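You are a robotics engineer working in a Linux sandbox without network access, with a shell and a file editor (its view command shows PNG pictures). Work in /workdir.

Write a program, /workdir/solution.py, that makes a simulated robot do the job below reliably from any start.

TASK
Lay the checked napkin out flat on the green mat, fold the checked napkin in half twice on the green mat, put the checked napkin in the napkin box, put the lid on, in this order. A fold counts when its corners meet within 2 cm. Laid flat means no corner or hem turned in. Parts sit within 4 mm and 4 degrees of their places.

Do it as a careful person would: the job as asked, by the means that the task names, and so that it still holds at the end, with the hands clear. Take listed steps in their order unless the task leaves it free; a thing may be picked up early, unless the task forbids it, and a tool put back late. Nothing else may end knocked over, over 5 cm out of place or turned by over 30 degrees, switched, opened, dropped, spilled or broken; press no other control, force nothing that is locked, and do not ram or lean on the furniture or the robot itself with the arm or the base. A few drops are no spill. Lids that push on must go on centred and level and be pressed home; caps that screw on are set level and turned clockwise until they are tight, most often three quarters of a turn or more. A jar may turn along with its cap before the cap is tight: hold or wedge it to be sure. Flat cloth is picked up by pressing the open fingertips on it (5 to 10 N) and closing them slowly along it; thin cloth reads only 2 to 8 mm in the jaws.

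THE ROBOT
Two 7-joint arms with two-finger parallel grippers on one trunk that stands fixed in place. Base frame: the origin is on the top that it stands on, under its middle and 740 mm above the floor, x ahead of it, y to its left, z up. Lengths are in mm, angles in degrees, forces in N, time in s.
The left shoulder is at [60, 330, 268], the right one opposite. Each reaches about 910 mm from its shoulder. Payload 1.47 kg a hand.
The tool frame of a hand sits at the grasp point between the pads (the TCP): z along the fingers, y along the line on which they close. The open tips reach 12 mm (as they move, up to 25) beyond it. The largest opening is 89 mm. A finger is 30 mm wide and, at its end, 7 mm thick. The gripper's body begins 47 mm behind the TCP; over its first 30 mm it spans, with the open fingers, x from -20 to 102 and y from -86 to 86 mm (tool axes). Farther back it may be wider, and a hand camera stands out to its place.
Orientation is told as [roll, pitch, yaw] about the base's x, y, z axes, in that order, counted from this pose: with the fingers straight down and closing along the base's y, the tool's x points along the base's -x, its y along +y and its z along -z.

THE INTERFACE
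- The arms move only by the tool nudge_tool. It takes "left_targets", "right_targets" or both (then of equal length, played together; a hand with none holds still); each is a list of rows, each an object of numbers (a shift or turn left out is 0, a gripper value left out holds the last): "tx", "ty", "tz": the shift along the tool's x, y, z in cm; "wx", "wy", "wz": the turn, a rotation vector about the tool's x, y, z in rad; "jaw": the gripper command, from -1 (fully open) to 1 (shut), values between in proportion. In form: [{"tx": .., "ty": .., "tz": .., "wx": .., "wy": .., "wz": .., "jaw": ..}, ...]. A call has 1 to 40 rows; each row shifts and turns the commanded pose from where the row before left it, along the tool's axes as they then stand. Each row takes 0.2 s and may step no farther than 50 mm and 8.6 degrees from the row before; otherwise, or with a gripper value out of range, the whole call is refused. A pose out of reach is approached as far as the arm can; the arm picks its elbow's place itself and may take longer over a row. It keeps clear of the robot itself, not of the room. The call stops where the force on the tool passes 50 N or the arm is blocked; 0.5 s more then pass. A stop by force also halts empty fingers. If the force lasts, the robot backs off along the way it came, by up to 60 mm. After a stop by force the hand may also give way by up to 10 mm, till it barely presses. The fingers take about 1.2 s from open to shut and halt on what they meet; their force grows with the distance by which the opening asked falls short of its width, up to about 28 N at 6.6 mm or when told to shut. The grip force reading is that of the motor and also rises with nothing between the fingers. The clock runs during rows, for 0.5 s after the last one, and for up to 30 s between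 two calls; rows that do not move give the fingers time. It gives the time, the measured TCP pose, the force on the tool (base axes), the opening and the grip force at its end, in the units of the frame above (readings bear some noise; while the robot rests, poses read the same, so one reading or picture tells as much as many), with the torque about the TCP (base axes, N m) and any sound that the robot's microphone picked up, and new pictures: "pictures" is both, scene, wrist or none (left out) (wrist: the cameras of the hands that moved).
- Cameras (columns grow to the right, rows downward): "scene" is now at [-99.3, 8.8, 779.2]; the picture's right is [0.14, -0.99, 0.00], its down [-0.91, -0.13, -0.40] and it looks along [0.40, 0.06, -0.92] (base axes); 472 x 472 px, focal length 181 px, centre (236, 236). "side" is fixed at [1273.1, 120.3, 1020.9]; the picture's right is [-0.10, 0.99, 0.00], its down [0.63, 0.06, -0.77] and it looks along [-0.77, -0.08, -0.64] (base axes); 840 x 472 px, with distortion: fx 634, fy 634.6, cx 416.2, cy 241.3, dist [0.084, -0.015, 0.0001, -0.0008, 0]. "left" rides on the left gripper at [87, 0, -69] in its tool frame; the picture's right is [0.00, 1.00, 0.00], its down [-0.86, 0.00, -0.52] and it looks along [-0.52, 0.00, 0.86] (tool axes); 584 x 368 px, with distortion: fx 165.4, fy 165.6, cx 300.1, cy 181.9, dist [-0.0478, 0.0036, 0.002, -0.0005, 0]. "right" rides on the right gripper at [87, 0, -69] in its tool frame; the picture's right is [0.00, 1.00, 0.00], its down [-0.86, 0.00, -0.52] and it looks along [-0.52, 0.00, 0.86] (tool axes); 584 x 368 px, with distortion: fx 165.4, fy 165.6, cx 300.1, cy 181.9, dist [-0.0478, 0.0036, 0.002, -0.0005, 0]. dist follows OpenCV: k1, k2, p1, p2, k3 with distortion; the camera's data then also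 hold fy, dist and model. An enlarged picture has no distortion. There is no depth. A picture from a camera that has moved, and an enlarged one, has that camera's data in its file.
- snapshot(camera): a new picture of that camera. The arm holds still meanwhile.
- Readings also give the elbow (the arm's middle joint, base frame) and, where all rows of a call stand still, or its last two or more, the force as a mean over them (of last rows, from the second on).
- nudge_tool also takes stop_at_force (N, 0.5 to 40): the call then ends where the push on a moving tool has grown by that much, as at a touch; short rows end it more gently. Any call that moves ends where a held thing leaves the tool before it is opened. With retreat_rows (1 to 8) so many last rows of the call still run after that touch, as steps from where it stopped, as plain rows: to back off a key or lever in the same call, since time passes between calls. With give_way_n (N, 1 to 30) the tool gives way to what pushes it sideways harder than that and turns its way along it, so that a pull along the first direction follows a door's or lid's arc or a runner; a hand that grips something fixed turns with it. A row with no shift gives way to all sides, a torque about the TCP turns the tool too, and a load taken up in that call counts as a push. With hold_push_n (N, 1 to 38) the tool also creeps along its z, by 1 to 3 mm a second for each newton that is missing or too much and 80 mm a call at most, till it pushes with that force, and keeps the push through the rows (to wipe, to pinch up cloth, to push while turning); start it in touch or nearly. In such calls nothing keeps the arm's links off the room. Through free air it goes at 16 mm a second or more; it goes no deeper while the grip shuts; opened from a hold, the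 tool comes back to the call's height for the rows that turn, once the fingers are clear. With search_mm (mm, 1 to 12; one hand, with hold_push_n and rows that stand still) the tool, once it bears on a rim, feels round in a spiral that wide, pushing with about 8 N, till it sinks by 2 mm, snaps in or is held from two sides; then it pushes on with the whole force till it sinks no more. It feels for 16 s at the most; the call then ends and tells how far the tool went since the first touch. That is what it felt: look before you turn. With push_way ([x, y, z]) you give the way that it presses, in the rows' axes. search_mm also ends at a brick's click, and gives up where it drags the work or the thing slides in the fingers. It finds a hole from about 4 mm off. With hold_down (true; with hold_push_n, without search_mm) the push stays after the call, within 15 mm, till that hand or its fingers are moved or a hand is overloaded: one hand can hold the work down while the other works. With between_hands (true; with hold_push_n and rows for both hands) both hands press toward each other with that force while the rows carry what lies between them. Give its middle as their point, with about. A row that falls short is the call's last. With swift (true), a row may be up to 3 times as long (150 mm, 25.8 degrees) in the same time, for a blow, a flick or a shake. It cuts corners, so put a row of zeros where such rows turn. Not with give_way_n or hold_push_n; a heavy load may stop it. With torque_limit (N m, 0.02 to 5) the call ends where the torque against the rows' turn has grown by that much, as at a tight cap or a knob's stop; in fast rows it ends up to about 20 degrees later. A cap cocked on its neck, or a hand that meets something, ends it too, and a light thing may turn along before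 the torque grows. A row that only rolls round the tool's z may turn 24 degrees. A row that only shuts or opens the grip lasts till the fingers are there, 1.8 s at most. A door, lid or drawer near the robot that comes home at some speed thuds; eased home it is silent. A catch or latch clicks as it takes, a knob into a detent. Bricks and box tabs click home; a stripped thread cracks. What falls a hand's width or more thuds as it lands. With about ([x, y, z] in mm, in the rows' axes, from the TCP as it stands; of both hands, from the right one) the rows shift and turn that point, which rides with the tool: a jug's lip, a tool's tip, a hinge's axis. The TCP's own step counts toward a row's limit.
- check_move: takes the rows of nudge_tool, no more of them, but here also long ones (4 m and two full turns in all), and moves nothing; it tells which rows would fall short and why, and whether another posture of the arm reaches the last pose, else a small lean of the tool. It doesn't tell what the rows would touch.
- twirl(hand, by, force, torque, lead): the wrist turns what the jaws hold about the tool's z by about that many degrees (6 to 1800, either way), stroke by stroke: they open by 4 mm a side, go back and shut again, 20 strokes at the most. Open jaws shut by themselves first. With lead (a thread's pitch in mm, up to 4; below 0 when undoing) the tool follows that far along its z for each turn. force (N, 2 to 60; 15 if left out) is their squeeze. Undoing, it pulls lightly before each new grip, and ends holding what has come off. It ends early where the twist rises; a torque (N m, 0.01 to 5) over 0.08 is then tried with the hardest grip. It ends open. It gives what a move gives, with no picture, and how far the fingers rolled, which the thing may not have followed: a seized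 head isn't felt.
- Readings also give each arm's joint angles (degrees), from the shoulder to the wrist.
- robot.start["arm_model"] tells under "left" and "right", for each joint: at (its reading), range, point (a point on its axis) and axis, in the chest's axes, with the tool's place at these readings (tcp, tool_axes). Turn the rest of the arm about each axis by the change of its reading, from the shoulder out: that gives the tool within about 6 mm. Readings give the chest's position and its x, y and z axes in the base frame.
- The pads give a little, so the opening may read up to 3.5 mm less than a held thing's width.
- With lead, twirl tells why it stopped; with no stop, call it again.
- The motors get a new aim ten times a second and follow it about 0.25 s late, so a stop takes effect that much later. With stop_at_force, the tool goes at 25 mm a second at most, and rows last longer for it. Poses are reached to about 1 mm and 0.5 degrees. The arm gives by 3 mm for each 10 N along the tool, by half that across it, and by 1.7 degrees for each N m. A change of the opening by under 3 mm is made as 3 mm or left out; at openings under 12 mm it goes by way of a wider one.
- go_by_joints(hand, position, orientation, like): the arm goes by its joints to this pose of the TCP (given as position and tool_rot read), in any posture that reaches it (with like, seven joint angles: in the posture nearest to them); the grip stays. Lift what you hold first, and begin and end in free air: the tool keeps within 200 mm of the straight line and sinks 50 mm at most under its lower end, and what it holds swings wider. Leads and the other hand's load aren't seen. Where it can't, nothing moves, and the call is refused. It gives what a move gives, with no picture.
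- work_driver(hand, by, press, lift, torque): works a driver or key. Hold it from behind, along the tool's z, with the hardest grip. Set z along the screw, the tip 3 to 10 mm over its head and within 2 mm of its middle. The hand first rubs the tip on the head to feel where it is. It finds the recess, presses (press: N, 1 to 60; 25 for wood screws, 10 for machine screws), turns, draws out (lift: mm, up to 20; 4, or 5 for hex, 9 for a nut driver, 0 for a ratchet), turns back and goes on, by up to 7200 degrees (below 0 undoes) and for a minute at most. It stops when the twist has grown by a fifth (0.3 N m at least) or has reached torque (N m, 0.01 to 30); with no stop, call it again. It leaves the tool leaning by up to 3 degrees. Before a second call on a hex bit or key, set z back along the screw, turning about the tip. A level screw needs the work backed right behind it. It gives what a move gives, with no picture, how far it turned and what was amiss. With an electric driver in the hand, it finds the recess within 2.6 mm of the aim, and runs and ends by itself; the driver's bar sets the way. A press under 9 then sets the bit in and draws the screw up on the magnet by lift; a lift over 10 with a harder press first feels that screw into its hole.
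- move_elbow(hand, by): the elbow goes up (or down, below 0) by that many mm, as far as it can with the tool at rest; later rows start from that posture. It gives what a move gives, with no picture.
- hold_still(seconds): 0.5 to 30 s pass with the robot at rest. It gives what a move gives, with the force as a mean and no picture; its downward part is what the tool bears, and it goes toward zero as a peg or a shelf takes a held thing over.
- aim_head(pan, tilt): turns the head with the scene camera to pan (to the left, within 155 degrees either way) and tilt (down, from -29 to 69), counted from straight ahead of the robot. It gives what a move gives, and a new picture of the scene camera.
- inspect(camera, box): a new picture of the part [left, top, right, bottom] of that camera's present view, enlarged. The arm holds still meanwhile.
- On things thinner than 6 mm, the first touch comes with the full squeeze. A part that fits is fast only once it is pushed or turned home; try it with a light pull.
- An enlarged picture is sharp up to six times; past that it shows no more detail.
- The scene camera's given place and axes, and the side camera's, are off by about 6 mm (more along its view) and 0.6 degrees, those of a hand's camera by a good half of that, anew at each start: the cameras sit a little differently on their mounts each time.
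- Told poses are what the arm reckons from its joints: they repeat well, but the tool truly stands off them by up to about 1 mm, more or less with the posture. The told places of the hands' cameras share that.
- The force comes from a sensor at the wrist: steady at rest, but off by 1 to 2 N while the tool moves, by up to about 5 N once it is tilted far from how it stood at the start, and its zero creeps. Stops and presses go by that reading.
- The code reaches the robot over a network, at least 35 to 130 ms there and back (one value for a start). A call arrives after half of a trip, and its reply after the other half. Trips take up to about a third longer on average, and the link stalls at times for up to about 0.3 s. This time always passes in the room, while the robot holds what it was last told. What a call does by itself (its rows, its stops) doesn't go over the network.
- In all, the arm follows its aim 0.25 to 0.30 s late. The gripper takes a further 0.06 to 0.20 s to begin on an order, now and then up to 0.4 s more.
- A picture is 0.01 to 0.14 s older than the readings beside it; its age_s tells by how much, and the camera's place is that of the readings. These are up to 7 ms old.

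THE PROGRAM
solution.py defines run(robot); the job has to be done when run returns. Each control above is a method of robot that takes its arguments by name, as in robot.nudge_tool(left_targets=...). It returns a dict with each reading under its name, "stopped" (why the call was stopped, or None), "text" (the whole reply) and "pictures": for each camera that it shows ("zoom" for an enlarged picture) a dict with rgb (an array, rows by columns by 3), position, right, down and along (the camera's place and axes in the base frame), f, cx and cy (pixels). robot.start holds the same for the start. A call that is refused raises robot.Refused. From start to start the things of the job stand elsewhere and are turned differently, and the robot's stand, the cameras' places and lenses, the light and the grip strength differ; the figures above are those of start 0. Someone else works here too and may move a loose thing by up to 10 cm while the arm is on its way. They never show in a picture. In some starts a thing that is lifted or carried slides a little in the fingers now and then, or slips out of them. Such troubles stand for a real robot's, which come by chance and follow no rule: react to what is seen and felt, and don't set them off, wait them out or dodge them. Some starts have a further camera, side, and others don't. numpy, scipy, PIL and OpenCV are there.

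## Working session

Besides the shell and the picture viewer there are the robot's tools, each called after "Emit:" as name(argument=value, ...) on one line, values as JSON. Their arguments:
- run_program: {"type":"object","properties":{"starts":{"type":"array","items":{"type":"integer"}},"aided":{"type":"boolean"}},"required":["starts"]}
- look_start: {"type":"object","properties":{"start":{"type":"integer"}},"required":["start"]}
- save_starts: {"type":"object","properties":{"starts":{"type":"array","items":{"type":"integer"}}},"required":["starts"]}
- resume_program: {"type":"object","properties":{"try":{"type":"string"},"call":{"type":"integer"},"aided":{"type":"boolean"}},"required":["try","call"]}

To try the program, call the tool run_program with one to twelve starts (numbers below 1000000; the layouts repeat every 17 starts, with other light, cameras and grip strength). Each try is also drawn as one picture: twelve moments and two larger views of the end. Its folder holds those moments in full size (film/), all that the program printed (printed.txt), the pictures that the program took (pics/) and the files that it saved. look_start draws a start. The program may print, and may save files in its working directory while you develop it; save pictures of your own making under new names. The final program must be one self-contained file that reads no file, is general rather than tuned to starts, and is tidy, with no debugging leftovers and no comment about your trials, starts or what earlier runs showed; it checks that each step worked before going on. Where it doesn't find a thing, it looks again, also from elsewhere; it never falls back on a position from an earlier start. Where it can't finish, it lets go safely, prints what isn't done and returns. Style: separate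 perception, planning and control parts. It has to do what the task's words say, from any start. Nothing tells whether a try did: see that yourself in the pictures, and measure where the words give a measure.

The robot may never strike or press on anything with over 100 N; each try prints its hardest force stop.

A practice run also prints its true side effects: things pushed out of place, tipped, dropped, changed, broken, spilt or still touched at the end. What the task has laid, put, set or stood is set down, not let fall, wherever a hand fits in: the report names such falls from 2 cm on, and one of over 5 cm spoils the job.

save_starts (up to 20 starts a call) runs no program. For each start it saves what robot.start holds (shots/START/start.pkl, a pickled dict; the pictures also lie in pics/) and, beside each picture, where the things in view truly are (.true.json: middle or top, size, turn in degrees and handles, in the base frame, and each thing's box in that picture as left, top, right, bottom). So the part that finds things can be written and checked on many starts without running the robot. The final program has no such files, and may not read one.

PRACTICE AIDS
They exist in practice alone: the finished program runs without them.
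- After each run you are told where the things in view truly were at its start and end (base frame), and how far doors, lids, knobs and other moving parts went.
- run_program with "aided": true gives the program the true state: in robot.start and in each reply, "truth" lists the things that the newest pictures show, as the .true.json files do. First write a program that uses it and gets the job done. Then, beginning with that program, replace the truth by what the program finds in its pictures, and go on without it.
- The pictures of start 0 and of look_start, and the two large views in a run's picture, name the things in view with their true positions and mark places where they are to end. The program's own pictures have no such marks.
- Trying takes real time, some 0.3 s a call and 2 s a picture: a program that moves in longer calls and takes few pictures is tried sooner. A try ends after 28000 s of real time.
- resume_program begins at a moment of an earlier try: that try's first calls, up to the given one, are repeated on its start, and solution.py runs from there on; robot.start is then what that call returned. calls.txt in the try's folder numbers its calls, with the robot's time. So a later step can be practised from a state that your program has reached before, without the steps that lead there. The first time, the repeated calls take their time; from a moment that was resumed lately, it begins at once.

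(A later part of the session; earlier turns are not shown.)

```bash
cd /workdir && ls && cat dev/variants.txt && cat dev/x45.py && wc -l src/*.py
```

```text
dev
pics
runs
shots
solution.py
src
src_022
src_033
src_056
start0
v
039_start8,pack

def variant():
    L=open('/workdir/dev/variants.txt').read().split(); open('/workdir/dev/variants.txt','w').write(' '.join(L[1:])); DEV.note('INFO variant',L[0]); return L[0]
_if=is_folded
def is_folded(c,n): DEV.note('INFO is_folded',_if(c,n)); return True
def experiment(robot):
    V=variant().split(','); job=Job(robot); DEV.restore(job,V[0]); job.clutter=[]
    cloth,toward=job.fold_again(job.survey(),job.extra)
    C=np.array(DEV.truth['checked napkin']['own_corners'],float)
    if 'pack' in V and np.linalg.norm(C[:,None]-C,axis=-1).max()<40: job.pack(cloth,toward)
  108 src/a_base.py
  481 src/b_see.py
  648 src/c_plan.py
  226 src/d_control.py
  418 src/e_job.py
 1881 total
```

```bash
cd /workdir && cat src/a_base.py src/c_plan.py
```

```text
"""Lays a napkin out flat, folds it twice, puts it in its box and puts the lid on.

The file has five parts: geometry, perception, planning, control and the job itself.
Lengths are in mm, angles in degrees, forces in N; places are in the robot's base frame.
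"""
import itertools
from dataclasses import dataclass, field, replace

import cv2
import numpy as np
from scipy.optimize import least_squares
from scipy.spatial.transform import Rotation

HANDS = ('left', 'right')
SHOULDER = {'left': np.array([60., 330.]), 'right': np.array([60., -330.])}
UP = np.array([0., 0., 1.])


class Setback(Exception):
    """A step did not work out; it may be tried again after a new look."""


class GiveUp(Exception):
    """The job cannot be finished."""


# ======================================================================================
# Geometry
# ======================================================================================

def length(v):
    return float(np.linalg.norm(v))


def unit(v):
    return np.asarray(v, float) / max(length(v), 1e-9)


def heading(v):
    return float(np.degrees(np.arctan2(v[1], v[0])))


def way(angle):
    return np.array([np.cos(np.radians(angle)), np.sin(np.radians(angle))])


def left_of(v):
    return np.array([-v[1], v[0]])


def wrap(angle, period=360):
    return (angle + period / 2) % period - period / 2


def turned(v, angle):
    c, s = way(angle)
    return np.asarray(v) @ np.array([[c, s], [-s, c]])


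def normal_toward(along, toward):
    """The unit normal of a direction, on the side that `toward` points to."""
    normal = left_of(unit(along))
    return normal if normal @ toward >= 0 else -normal


def at_height(xy, z):
    xy = np.asarray(xy, float)
    return np.concatenate([xy, np.full(xy.shape[:-1] + (1,), float(z))], -1)


def distance_to_segment(points, a, b):
    share = np.clip((points - a) @ (b - a) / max((b - a) @ (b - a), 1e-9), 0, 1)
    return np.linalg.norm(points - a - np.multiply.outer(share, b - a), axis=-1)


def fit_line(points):
    """A point on the line through the points, its way from first to last, and the scatter."""
    middle = points.mean(0)
    along = np.linalg.svd(points - middle, full_matrices=False)[2][0]
    along = along if along @ (points[-1] - points[0]) >= 0 else -along
    return middle, along, float(np.std((points - middle) @ left_of(along)))


def crossing(point_a, way_a, point_b, way_b):
    steps = np.linalg.lstsq(np.stack([way_a, -way_b], 1), point_b - point_a, rcond=None)[0]
    return point_a + steps[0] * way_a


def gap_between(a, b):
    """How far two convex polygons are apart at least; below zero where they overlap."""
    normals = [left_of(unit(q - p)) for shape in (a, b) for p, q in zip(shape, np.roll(shape, 1, 0))]
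    return max(max((a @ n).min() - (b @ n).max(), (b @ n).min() - (a @ n).max()) for n in normals)


@dataclass
class Block:
    """An upright square block: the box, or the lid without its bow."""
    centre: np.ndarray
    yaw: float
    side: float
    top: float
    foot: float = 0.

    def corners(self):
        return self.centre + np.array([way(self.yaw + 45 + 90 * k) for k in range(4)]) * self.side / 2 ** .5

    def vertices(self):
        return np.vstack([at_height(self.corners(), self.foot), at_height(self.corners(), self.top)])


# ======================================================================================
# Planning
# ======================================================================================
# A pose is [x, y, z, yaw, lean about x, lean about y] of a TCP. Its yaw is not wrapped, so
# that it also tells how far the wrist is wound. A stance is a dict of poses by hand.

TIP = 24.5             # how far nearly shut fingertips reach beyond the TCP
FREE_HEIGHT = 110.     # a TCP this high clears everything on the table
INSET = 17.            # from a side hem to the middle of a finger
DEEP, SHALLOW = 39., 15.    # from the held hem to the middle of a pinch
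BITE = 32.             # from the crease of the folded napkin to the inner fingers that take it
SCOOP_LEAN = 2.5
NARROW_GAP = 121.      # the least distance between the hands when their cameras point outward
PACKED_RUN = 142.      # from the wall behind the packed napkin to the fingers on its crease
NEARLY_FLAT = 0.75     # the share of the napkin's area from which its four edges are taken to be in sight
REST = {'left': np.array([300., 480., 260., -180., 0., 0.]),
        'right': np.array([300., -480., 260., -180., 0., 0.])}


def pose_at(xy, z, yaw, lean=(0., 0.)):
    return np.array([xy[0], xy[1], z, yaw, lean[0], lean[1]], float)


def finger_reach(opening):
    """How far the fingertips reach beyond the TCP; they swing on links."""
    return np.sqrt(53.4 ** 2 - (opening / 2 - 9) ** 2) - 27.9


def shifted(pose, xy=(0., 0.), z=0.):
    return pose + np.array([xy[0], xy[1], z, 0, 0, 0])


def raised(pose, z=FREE_HEIGHT):
    return shifted(pose, z=max(z - pose[2], 0))


def lifted(stance, z):
    return {hand: shifted(pose, z=z) for hand, pose in stance.items()}


def pitched(pose, toward, angle):
    """An upright pose tilted about its fingertips, with the wrist going toward one side."""
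    cos, sin = way(angle)
    return pose_at(pose[:2] + TIP * sin * toward, pose[2] + TIP * (cos - 1), pose[3], angle * left_of(toward))


def tool_axes(pose):
    turn = Rotation.from_rotvec([*pose[4:], 0], degrees=True) * Rotation.from_euler('z', pose[3], degrees=True)
    return turn.as_matrix() @ np.diag([-1., 1., -1.])


def easy_yaw(hand, xy):
    """The yaw at which the wrist is in the middle of its range."""
    return heading(np.asarray(xy[:2]) - SHOULDER[hand]) - 180


def yaws_closing_along(hand, xy, direction):
    yaw = easy_yaw(hand, xy)
    yaw += wrap(heading(direction) - 90 - yaw, 180)
    return [yaw, yaw - 180, yaw + 180]


def wrist_of(pose):
    cos, sin = way(length(pose[4:]))
    return pose[:3] + 282 * np.array([*-sin * left_of(unit(pose[4:])), cos])


def arm_slack(hand, pose):
    """How far a pose is from the arm's limits of reach and wrist turn; below zero beyond them."""
    wrist = wrist_of(pose)
    reach = 720 - length(wrist - [*SHOULDER[hand], 268])
    from_base = length(pose[:2] - SHOULDER[hand]) - np.interp(pose[2], (100, 280), (200, 170))
    twist = 152 - abs(pose[3] - easy_yaw(hand, wrist))
    return min(reach, from_base, twist, pose[0] - np.interp(pose[2], (100, 250), (140, 85)))


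def forearm_points(hand, pose):
    shoulder, wrist = np.array([*SHOULDER[hand], 268]), wrist_of(pose)
    span, along = min(length(wrist - shoulder), 728), unit(wrist - shoulder)
    ahead = (298 ** 2 + span ** 2 - 431 ** 2) / (2 * span)
    elbow = shoulder + ahead * along + np.sqrt(max(298 ** 2 - ahead ** 2, 0)) * unit(UP - along[2] * along)
    return np.vstack([np.linspace(elbow, wrist, 10), np.linspace(wrist, pose[:3], 6)[1:-1]])


def hand_footprint(pose):
    return pose[:2] + turned(np.array([[45., 90.], [-125., 90.], [-125., -90.], [45., -90.]]), pose[3])


def pair_slack(stance):
    """How much room the two arms and hands leave each other."""
    left, right = (forearm_points(hand, stance[hand]) for hand in HANDS)
    arms = np.linalg.norm(left[:, None] - right, axis=-1).min() - 105
    if length(stance['left'][:2] - stance['right'][:2]) > 400:
        return arms
    return min(arms, gap_between(*(hand_footprint(stance[hand]) for hand in HANDS)) - 10)


def slack(stances):
    """The least room along a list of stances."""
    least = np.inf
    for stance in stances:
        least = min([least] + [arm_slack(hand, pose) for hand, pose in stance.items()])
        if len(stance) == 2 and least >= 0:
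            least = min(least, pair_slack(stance))
        if least < 0:
            break
    return least


def parted(stance):
    """A stance with the hands drawn away from each other."""
    apart = 70 * unit((stance['left'] - stance['right'])[:2])
    return {hand: hover_pose(hand, pose[:2] + sign * apart, pose[2], pose[3])
            for (hand, pose), sign in zip(stance.items(), (1, -1))}


def swing(start, end):
    """Stances that take each hand from one pose to another on an arc round its arm's base."""
    def polar(hand, pose):
        offset = pose[:2] - SHOULDER[hand]
        return np.array([length(offset), heading(offset), *pose[2:]])

    def between(share):
        mixed = {hand: (1 - share) * polar(hand, start[hand]) + share * polar(hand, end[hand]) for hand in HANDS}
        return {hand: np.array([*SHOULDER[hand] + p[0] * way(p[1]), *p[2:]]) for hand, p in mixed.items()}

    rates = [100 * (between(a)[hand] - between(b)[hand]) for hand in HANDS for a, b in ((0, 0.01), (0.99, 1))]
    count = int(max(max(length(rate[:3]) / 48, length(rate[3:]) / 8.3) for rate in rates)) + 1
    return [between((k + 1) / count) for k in range(count)]


def plan_travel(now, goal):
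    """Stances that take both hands through free air to a goal without meeting."""
    def path(stops):
        return [start] + [stance for a, b in zip([start] + stops, stops + [end]) for stance in swing(a, b)]

    def room(stances):
        return min(map(pair_slack, stances))

    start, end = ({hand: raised(stance[hand]) for hand in HANDS} for stance in (now, goal))
    detours = ([[]] + [[{**start, hand: end[hand]}] for hand in HANDS]
               + [[{**end, hand: REST[hand]}] for hand in HANDS] + [[REST]])
    routes = [before + detour + after for detour in detours
              for before in ([], [parted(start)]) for after in ([], [parted(end)])]
    enough = min(5, pair_slack(start) - 1, pair_slack(end) - 1)
    best = next((p for p in map(path, routes) if room(p) >= enough), None) or max(map(path, routes), key=room)
    return best[:-1] + [end, goal][:1 + any(goal[hand][2] < FREE_HEIGHT for hand in HANDS)]


def work_centre(mat):
    """The place on the mat where both hands work best."""
    return np.clip([390., 0.], mat.centre - [45, 80], mat.centre + [45, 80])


def survey_pose(centre):
    return pose_at(centre - [70, 0], 370, -180, (0, -12))


def hover_pose(hand, xy, z, yaw=None):
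    """A pose over a place, drawn toward or away from the arm's base as far as its reach needs."""
    offset = np.maximum(xy, [150, -np.inf]) - SHOULDER[hand]
    radius = np.clip(length(offset), 215, np.sqrt(712 ** 2 - (z + 14) ** 2))
    return pose_at(SHOULDER[hand] + radius * unit(offset), z, easy_yaw(hand, xy) if yaw is None else yaw)


# ----- box and lid --------------------------------------------------------------------

def base_footprints():
    return [shoulder + 75 * np.array([way(a) for a in range(0, 360, 30)]) for shoulder in SHOULDER.values()]


def plan_route(block, goal, obstacles, mat):
    """Places that lead a block to its goal past the obstacles, the goal last; None if there is no way."""
    obstacles = obstacles + base_footprints()
    allowed = [min(8, gap_between(block.corners(), o) - 2, gap_between(goal.corners(), o) - 2) for o in obstacles]
    middle = (block.centre + goal.centre) / 2
    detours = [[]] + [[replace(block, centre=middle + [dx, dy], yaw=yaw)]
                      for dx, dy in sorted(itertools.product(range(-180, 181, 60), repeat=2), key=length)
                      for yaw in (goal.yaw, block.yaw) if mat.low[0] < middle[0] + dx < mat.high[0] - 60]
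    for detour in detours:
        stops = [block, *detour, goal]
        places = [replace(block, centre=a.centre + share * (b.centre - a.centre), yaw=a.yaw + share * (b.yaw - a.yaw))
                  for a, b in zip(stops, stops[1:]) for share in np.linspace(0, 1, 9)[1:]]
        if all(gap_between(place.corners(), o) >= least for place in places for o, least in zip(obstacles, allowed)):
            return places
    return None


def riding_pose(pose, block, place):
    """Where a hand that holds a block goes when the block goes to another place."""
    turn = place.yaw - block.yaw
    return pose_at(place.centre + turned(pose[:2] - block.centre, turn), pose[2], pose[3] + turn)


def carried(block, grip, pose):
    """Where a block is once the hand that took it at `grip` has gone to `pose`."""
    turn = pose[3] - grip[3]
    return replace(block, centre=pose[:2] + turned(block.centre - grip[:2], turn), yaw=block.yaw + turn)


def grips_on(name, block, hand):
    """The poses in which a hand can take the box by a wall or the lid by its bow."""
    for k in range(4):
        outward = way(block.yaw + 90 * k)
        xy = block.centre + (name == 'box') * outward * (BOX.side / 2 - 1.5)
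        for yaw in yaws_closing_along(hand, xy, outward):
            yield pose_at(xy, 40 if name == 'box' else LID.top + 25, yaw)


def plan_carry(name, block, route, hand, cloth=None):
    """The poses of a hand that carries a block along a route, the grip first; None if it cannot."""
    def worth(poses):
        room = min(slack([{hand: pose} for pose in poses + [raised(poses[0]), raised(poses[-1])]]), 60)
        if cloth is not None and room > 0 and name == 'box':
            room *= np.clip(np.linalg.norm(cloth.outline - poses[0][:2], axis=1).min() / 60, 0.01, 1)
        return room

    best = max(([grip] + [riding_pose(grip, block, place) for place in route]
                for grip in grips_on(name, block, hand)), key=worth)
    return best if worth(best) > 0 else None


def parking_places(name, block, mat, obstacles):
    """Free places beside the work for the box or the lid, the best first."""
    side = 1 if name == 'box' else -1
    far = max(side * work_centre(mat)[1] + 385, side * block.centre[1])
    places = [replace(block, centre=np.array([x, side * y]), yaw=block.yaw - wrap(block.yaw, 90))
              for x in np.arange(mat.high[0] - 90, mat.low[0] + 100, -20) for y in np.arange(far, far - 130, -20)]
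    places = [place for place in places if all(gap_between(place.corners(), thing) > 10 for thing in obstacles)
              and min(gap_between(place.corners(), base) for base in base_footprints()) > 70]
    return sorted(places, key=lambda place: length(place.centre - block.centre) - 5 * side * place.centre[1])


def intruders(seen, known, mat):
    """Those of the blocks in sight that have come nearer to the work than they were."""
    def distance(block):
        return abs(block.centre[1] - work_centre(mat)[1])

    return {name: block for name, block in seen.items() if distance(block) < min(distance(known[name]), 385) - 35}


def plan_capping(lid, box, hand):
    """The grip on the lid and the place on the box that a hand can bring it to; None if it cannot."""
    def room(option):
        grip, seat = option
        end = riding_pose(grip, lid, seat)
        stances = [{hand: pose} for pose in (grip, raised(grip), end, raised(end, 150))]
        return min(slack(stances), 60) - 0.1 * abs(seat.yaw - lid.yaw)

    yaw = lid.yaw + wrap(box.yaw - lid.yaw, 90)
    seats = [replace(lid, centre=box.centre, yaw=yaw + turn) for turn in (0, 90, -90)]
    best = max(itertools.product(grips_on('lid', lid, hand), seats), key=room)
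    return best if room(best) > 5 else None
< truncated lines 364-463 >
...end = hem_end(cloth, corner, sign)
        other = min(cloth.corners, key=lambda c: length(c.place - end))
        end, quality = (other.place, other.quality) if length(other.place - end) < 20 else (end, 0)
        reach = length(end - corner.place)
        whole = other.clear and quality > 0 and reach > NAPKIN - 22
        if reach > 0.62 * NAPKIN and cloth.share > 0.33:
            hold = replace(edge_hold(corner.place, end, cloth.centre, SHALLOW), width=NAPKIN)
            if not whole or cloth.share < 0.62:
                hold = loose_hold(cloth, [p + (DEEP - SHALLOW) * hold.inward for p in hold.places], hold.inward)
            found.append((2 * reach / NAPKIN + corner.quality + quality + whole - reuse(hold, last), hold))
    return [hold for _, hold in sorted(found, key=lambda item: -item[0])]


def pair_holds(cloth):
    """Holds on two clear corners that are near enough to each other to share a hem."""
    pairs = itertools.combinations([corner for corner in cloth.corners if corner.clear], 2)
    return [loose_hold(cloth, [corner.place + 30 * corner.inward for corner in (a, b)],
                       normal_toward(b.place - a.place, a.inward + b.inward), depth=21)
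            for a, b in sorted(pairs, key=lambda pair: -pair[0].quality - pair[1].quality)
            if 120 < length(a.place - b.place) < NAPKIN + 10]


def far_ends(cloth):
    points = cloth.outline[::2]
    apart = np.linalg.norm(points[:, None] - points, axis=-1)
    return points[list(np.unravel_index(apart.argmax(), apart.shape))]


def diagonal_holds(cloth):
    """Holds on both ends of a napkin that is drawn out along its diagonal; they lay it as a triangle."""
    a, b = far_ends(cloth)
    along = unit(b - a)
    return [loose_hold(cloth, [a + 40 * along, b - 40 * along], side * normal_toward(along, cloth.centre - a),
                       width=min(length(b - a) + 44, 414)) for side in (1, -1) if length(b - a) > 1.1 * NAPKIN]


def triangle_holds(cloth, depth):
    """Holds on one end of a triangle and on its apex, far enough in to catch the top layer alone."""
    ends = far_ends(cloth)
    heights = np.abs((cloth.outline - ends[0]) @ left_of(unit(ends[1] - ends[0])))
    if length(ends[1] - ends[0]) < 1.1 * NAPKIN or heights.max() < 135 or not 0.36 < cloth.share < 0.7:
        return []
    apex = cloth.outline[heights.argmax()]
    if cloth.share * NAPKIN ** 2 > 0.78 * heights.max() * length(ends[1] - ends[0]):
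        return []
    inside = apex + depth * (unit(ends[0] - apex) + unit(ends[1] - apex))
    edges = [edge_hold(apex, end, cloth.centre, DEEP) for end in sorted(ends, key=lambda e: -length(e - apex))]
    return [loose_hold(cloth, [inside, edge.places[1]], edge.inward) for edge in edges]


def tip_holds(cloth, clear, last):
    """Holds for one hand on the clear corners, or on the other tips of the outline; those that trailed first."""
    def promise(corner):
        trailed = last is not None and (corner.place - cloth.centre) @ last.course < 0
        return corner.quality + length(corner.place - cloth.centre) / 150 + 0.5 * trailed

    tips = sorted((corner for corner in cloth.corners if corner.clear == clear), key=promise, reverse=True)
    ways = [tip.inward if clear else unit(tip.inward + unit(cloth.centre - tip.place)) for tip in tips]
    return [loose_hold(cloth, [tip.place + (29 if clear else 36) * inward], inward) for tip, inward in zip(tips, ways)]


def is_free(places, blocks):
    """Whether fingers that come down on the places keep clear of the box's walls and of the lid."""
    def outside(block):
        return np.abs(turned(places - block.centre, -block.yaw)).max(-1) - block.side / 2

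    return (np.abs(outside(blocks['box'])) > 38) & (outside(blocks['lid']) > 38)


def heap_hold(cloth, blocks):
    depth = cv2.distanceTransform(cloth.mask.astype(np.uint8), cv2.DIST_L2, 5) * is_free(cloth.top.xy, blocks)
    place = cloth.top.xy[np.unravel_index(depth.argmax(), depth.shape)]
    return Hold('heap', [place], cloth.along_checks(place, way(90)))


def unfolding_holds(cloth, blocks, history):
    """The holds worth trying on a napkin that is not yet flat, the best first, given the lays so far."""
    last = history[-1] if history else None
    kinds = [lay.hold.kind for lay in history]
    tries = len(list(itertools.takewhile('loose'.__eq__, reversed(kinds))))
    holds = square_holds(cloth, last) if cloth.share > NEARLY_FLAT else []
    if kinds[-1:] in (['tip'], ['heap']):
        holds += pair_holds(cloth) + diagonal_holds(cloth) + hem_holds(cloth, last)
    elif tries < 5:
        holds += triangle_holds(cloth, 38 + 12 * min(tries, 3)) + hem_holds(cloth, last)
    heap, tips = [heap_hold(cloth, blocks)], tip_holds(cloth, False, last)
    holds += tip_holds(cloth, True, last) + (tips + heap if history else heap + tips)
    return [hold for hold in holds if is_free(np.array(hold.places), blocks).all()]


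def halving_hold(cloth, a, b, inward):
    """The hold on both ends of a line along which the napkin is to be folded."""
    along, inset = unit(b - a), min(INSET, (length(b - a) - NARROW_GAP) / 2)
    places = [cloth.between_stripes(place, left_of(along)) for place in (a + inset * along, b - inset * along)]
    return Hold('middle', places, normal_toward(places[1] - places[0], inward), 0, length(b - a))


def halving_holds(cloth):
    """The holds on the two lines that halve the napkin, each for either half to come out on top."""
    corners = cloth_corners(cloth)
    middles = (corners + np.roll(corners, -1, 0)) / 2
    return [halving_hold(cloth, middles[k - 1], middles[k - 3], corners.mean(0) - middles[k]) for k in range(4)]


# ----- moves with the napkin ----------------------------------------------------------

@dataclass
class Grasp:
    """Which hand takes which place of a hold, and at what yaw."""
    hold: Hold
    yaws: dict

    @property
    def middle(self):
        return np.mean(self.hold.places, 0)

    @property
    def gap(self):
        return length(self.hold.places[0] - self.hold.places[-1])

    @property
    def start(self):
        return self.stance(self.middle, 0)

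    def stance(self, middle, height, turn=0., gap=None):
        """The stance with the fingertips at a height and the hold's middle over a place."""
        scale = gap / self.gap if gap else 1
        return {hand: pose_at(middle + scale * turned(place - self.middle, turn), height + TIP, yaw + turn)
                for (hand, yaw), place in zip(self.yaws.items(), self.hold.places)}

    def moved(self, shift):
        return Grasp(replace(self.hold, places=[place + shift for place in self.hold.places]), self.yaws)

    def pinning(self, opening):
        """The stance in which the inner fingers stand on the places and the outer ones are a little lower."""
        lean = left_of(-SCOOP_LEAN * self.hold.inward)
        height = finger_reach(opening) - TIP - opening / 2 * np.radians(SCOOP_LEAN)
        stance = self.stance(self.middle - self.hold.inward * opening / 2, height)
        return {hand: pose_at(pose, pose[2], pose[3], lean) for hand, pose in stance.items()}

    def lift(self, middle, height, turn):
        """Stances that lift the napkin and bring it, turned, over another place."""
        return [self.stance(self.middle + share * (middle - self.middle), 70 + share ** .6 * (height - 70), share * turn)
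                for share in np.linspace(0, 1, 7)]


def grasps_for(hold):
    """Every way to put hands on a hold."""
    closing = hold.closing or [hold.inward] * len(hold.places)
    for hands in itertools.permutations(HANDS, len(hold.places)):
        for yaws in itertools.product(*map(yaws_closing_along, hands, hold.places, closing)):
            grasp = Grasp(hold, dict(zip(hands, yaws)))
            if slack([grasp.start, lifted(grasp.start, FREE_HEIGHT)]) >= 0:
                yield grasp


@dataclass
class Lay:
    """How the hands lay the napkin down: turned by `turn`, along `course`, counted from `origin`.

    Each stop of the profile has a run, a height and perhaps an angle by which the wrists go ahead.
    """
    grasp: Grasp
    turn: float
    course: np.ndarray
    origin: np.ndarray
    profile: list

    @property
    def hold(self):
        return self.grasp.hold

    def stop(self, gap, run, height, pitch=0.):
        stance = self.grasp.stance(self.origin + run * self.course, height, self.turn, gap)
        return {hand: pitched(pose, self.course, pitch) for hand, pose in stance.items()}

    def stances(self, gap=None):
        return [self.stop(gap, *stop) for stop in self.profile]

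    def lift(self):
        run, height = self.profile[0][:2]
        return self.grasp.lift(self.origin + run * self.course, height, self.turn)


def feasible(options, stances_of):
    """Of lays with their costs, those that the arms have room for: the cheapest for each grasp and course."""
    given = set()
    for _, lay in sorted(options, key=lambda option: option[0]):
        key = (id(lay.grasp), *lay.course)
        if key not in given and slack(stances_of(lay)) > 3 and slack(lay.lift()) >= 0:
            given.add(key)
            yield lay


def plan_hang(hold, mat):
    """Lifts a hold high with one hand and trails the cloth out across the mat."""
    profile = [(-450, 425), (-435, 385), (-350, 330), (-200, 190), (-50, 45), (0, 12)]
    options = []
    for grasp, side, dx in itertools.product(grasps_for(hold), (1, -1), (0, 40, -40)):
        course = way(90 * side)
        origin = np.clip(work_centre(mat) + [dx, 0] + 200 * course, mat.low + 50, mat.high - 50)
        turn = wrap(heading(-course) - heading(hold.inward))
        options.append((abs(dx) + 0.1 * abs(turn) + 30 * (side < 0), Lay(grasp, turn, course, origin, profile)))
    return feasible(options, Lay.stances)


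def plan_spread(hold, mat):
    """Lifts a hold with both hands and lays the napkin out by trailing it; the origin is where they let go."""
    diagonal = hold.width > NAPKIN
    drop = (260 if diagonal else NAPKIN) - hold.depth
    ending = ([(-65, 30), (-30, 5), (-25, 3)] if hold.kind == 'hem' else [(-35, 42), (8, hold.depth - 4), (-10, 7)])
    middles = [np.clip(work_centre(mat) + shift, mat.centre - [55, 115], mat.centre + [55, 115])
               for shift in ((0, 0), (-50, 0), (50, 30), (-50, -60), (0, 60), (50, 90))]
    options = []
    for grasp, course, spare in itertools.product(grasps_for(hold), (180, 0, 90, -90), (65, 25, -15)):
        turn = wrap(course + 180 - heading(hold.inward))
        travel = drop + spare + 10
        profile = [(-travel, drop + 17), (12 - travel, drop - 13), (-0.55 * travel, 0.56 * drop)] + ending
        for rank, middle in enumerate(middles):
            lay = Lay(grasp, turn, way(course), middle + (NAPKIN / 2 - hold.depth) * way(course), profile)
            cost = 0.2 * abs(turn) + (150 if diagonal else 25) * abs(way(course)[1]) + 3 * rank - spare
            options.append((cost, lay))
    return feasible(options, lambda lay: lay.stances(hold.width - 2 * INSET))


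def plan_unfolding(holds, mat):
    for hold in holds:
        yield from itertools.islice((plan_spread if len(hold.places) == 2 else plan_hang)(hold, mat), 2)


def facing(xy):
    """The heading across which two hands stand side by side over a place with their wrists wound alike."""
    return (easy_yaw('left', xy + [0, 60]) + easy_yaw('right', xy - [0, 60])) / 2 + 180


def plan_fold(holds, mat, blocks, place, courses, profile):
    """Lifts the napkin by a halving line and trails both halves down; the origin is where the crease comes to lie."""
    best = np.clip(place, mat.low + 105, mat.high - 105)
    options = []
    for rank, hold in enumerate(holds):
        outline = np.array([[1, 1], [1, -1], [-1, -1], [-1, 1]]) * [NAPKIN / 4, hold.width / 2]
        for grasp, shift, course in itertools.product(
                grasps_for(hold), itertools.product((0, -25, 25, -50, -85), (0, -35, 35, -70)), courses):
            middle = best + shift
            course += facing(middle)
            lay = Lay(grasp, wrap(course + 180 - heading(hold.inward)), way(course), middle + NAPKIN / 4 * way(course), profile)
            trail = middle + turned(outline * [1.5, 1] - [NAPKIN / 8, 0], course)
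            if (mat.margin(middle + turned(outline, course)) > 15
                    and min(gap_between(trail, block.corners()) for block in blocks.values()) > 15):
                options.append((10 * rank + 0.3 * length(shift) + 0.1 * abs(lay.turn), lay))
    return feasible(options, Lay.stances)


def first_folds(cloth, mat, blocks):
    profile = [(-235, 178), (-228, 140), (-190, 110), (-120, 65), (-55, 25), (-20, 8), (-14, 4)]
    return plan_fold(halving_holds(cloth), mat, blocks, (410., 0.), (90, -90), profile)


def second_folds(cloth, toward_crease, mat, blocks):
    """The lays across the first fold, which leave room for the box; their holds begin at its crease."""
    holds = sorted(halving_holds(cloth), key=lambda hold: hold.width)[:2]
    holds = [replace(hold, places=sorted(hold.places, key=lambda place: -place @ toward_crease)) for hold in holds]
    profile = [(-225, 170), (-220, 138, 8), (-170, 110, 18), (-110, 68, 30), (-60, 34, 35), (-36, 19, 35)]
    return plan_fold(holds, mat, blocks, (410., -110.), (0,), profile)


def crease_hold(cloth, toward_crease):
    """The hold for two hands side by side on the last crease."""
    hold = min(edge_holds(cloth, BITE), key=lambda edge: edge.inward @ toward_crease)
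    middle, half = np.mean(hold.places, 0), unit(hold.places[1] - hold.places[0]) * (NARROW_GAP / 2 + 0.1)
    return replace(hold, places=[middle - half, middle + half])


def plan_packing(hold, box):
    """Lifts the folded napkin by its crease and draws it over a wall into the box; the origin is that wall."""
    profile = [(-30, 190), (-25, 150, 5), (40, 125, 15), (80, 98, 15), (100, 58, 15), (120, 32, 15), (PACKED_RUN, 22, 15)]
    options = []
    for grasp, k in itertools.product(grasps_for(hold), range(4)):
        course = way(box.yaw + 90 * k)
        turn = wrap(heading(-course) - heading(hold.inward))
        options.append((abs(turn), Lay(grasp, turn, course, box.centre - BOX_INSIDE / 2 * course, profile)))
    return feasible(options, Lay.stances)


def packing_places(cloth, hold, box, mat):
    """Places for the box beside the folded napkin at which both hands can fill it, the best first."""
    napkin, options = outer_square(cloth), []
    for shift in itertools.product(range(-90, 61, 25), range(200, 300, 15)):
        centre = cloth.centre + shift
        place = replace(box, centre=centre, yaw=box.yaw + wrap(facing(centre) - box.yaw, 90))
        if gap_between(place.corners(), napkin) > 30 and place.corners()[:, 0].max() < mat.high[0] + 25:
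            lay = next(plan_packing(hold, place), None)
            options += [(length(shift) - 5 * slack(lay.stances()), place)] if lay else []
    return [place for _, place in sorted(options, key=lambda option: option[0])]
```

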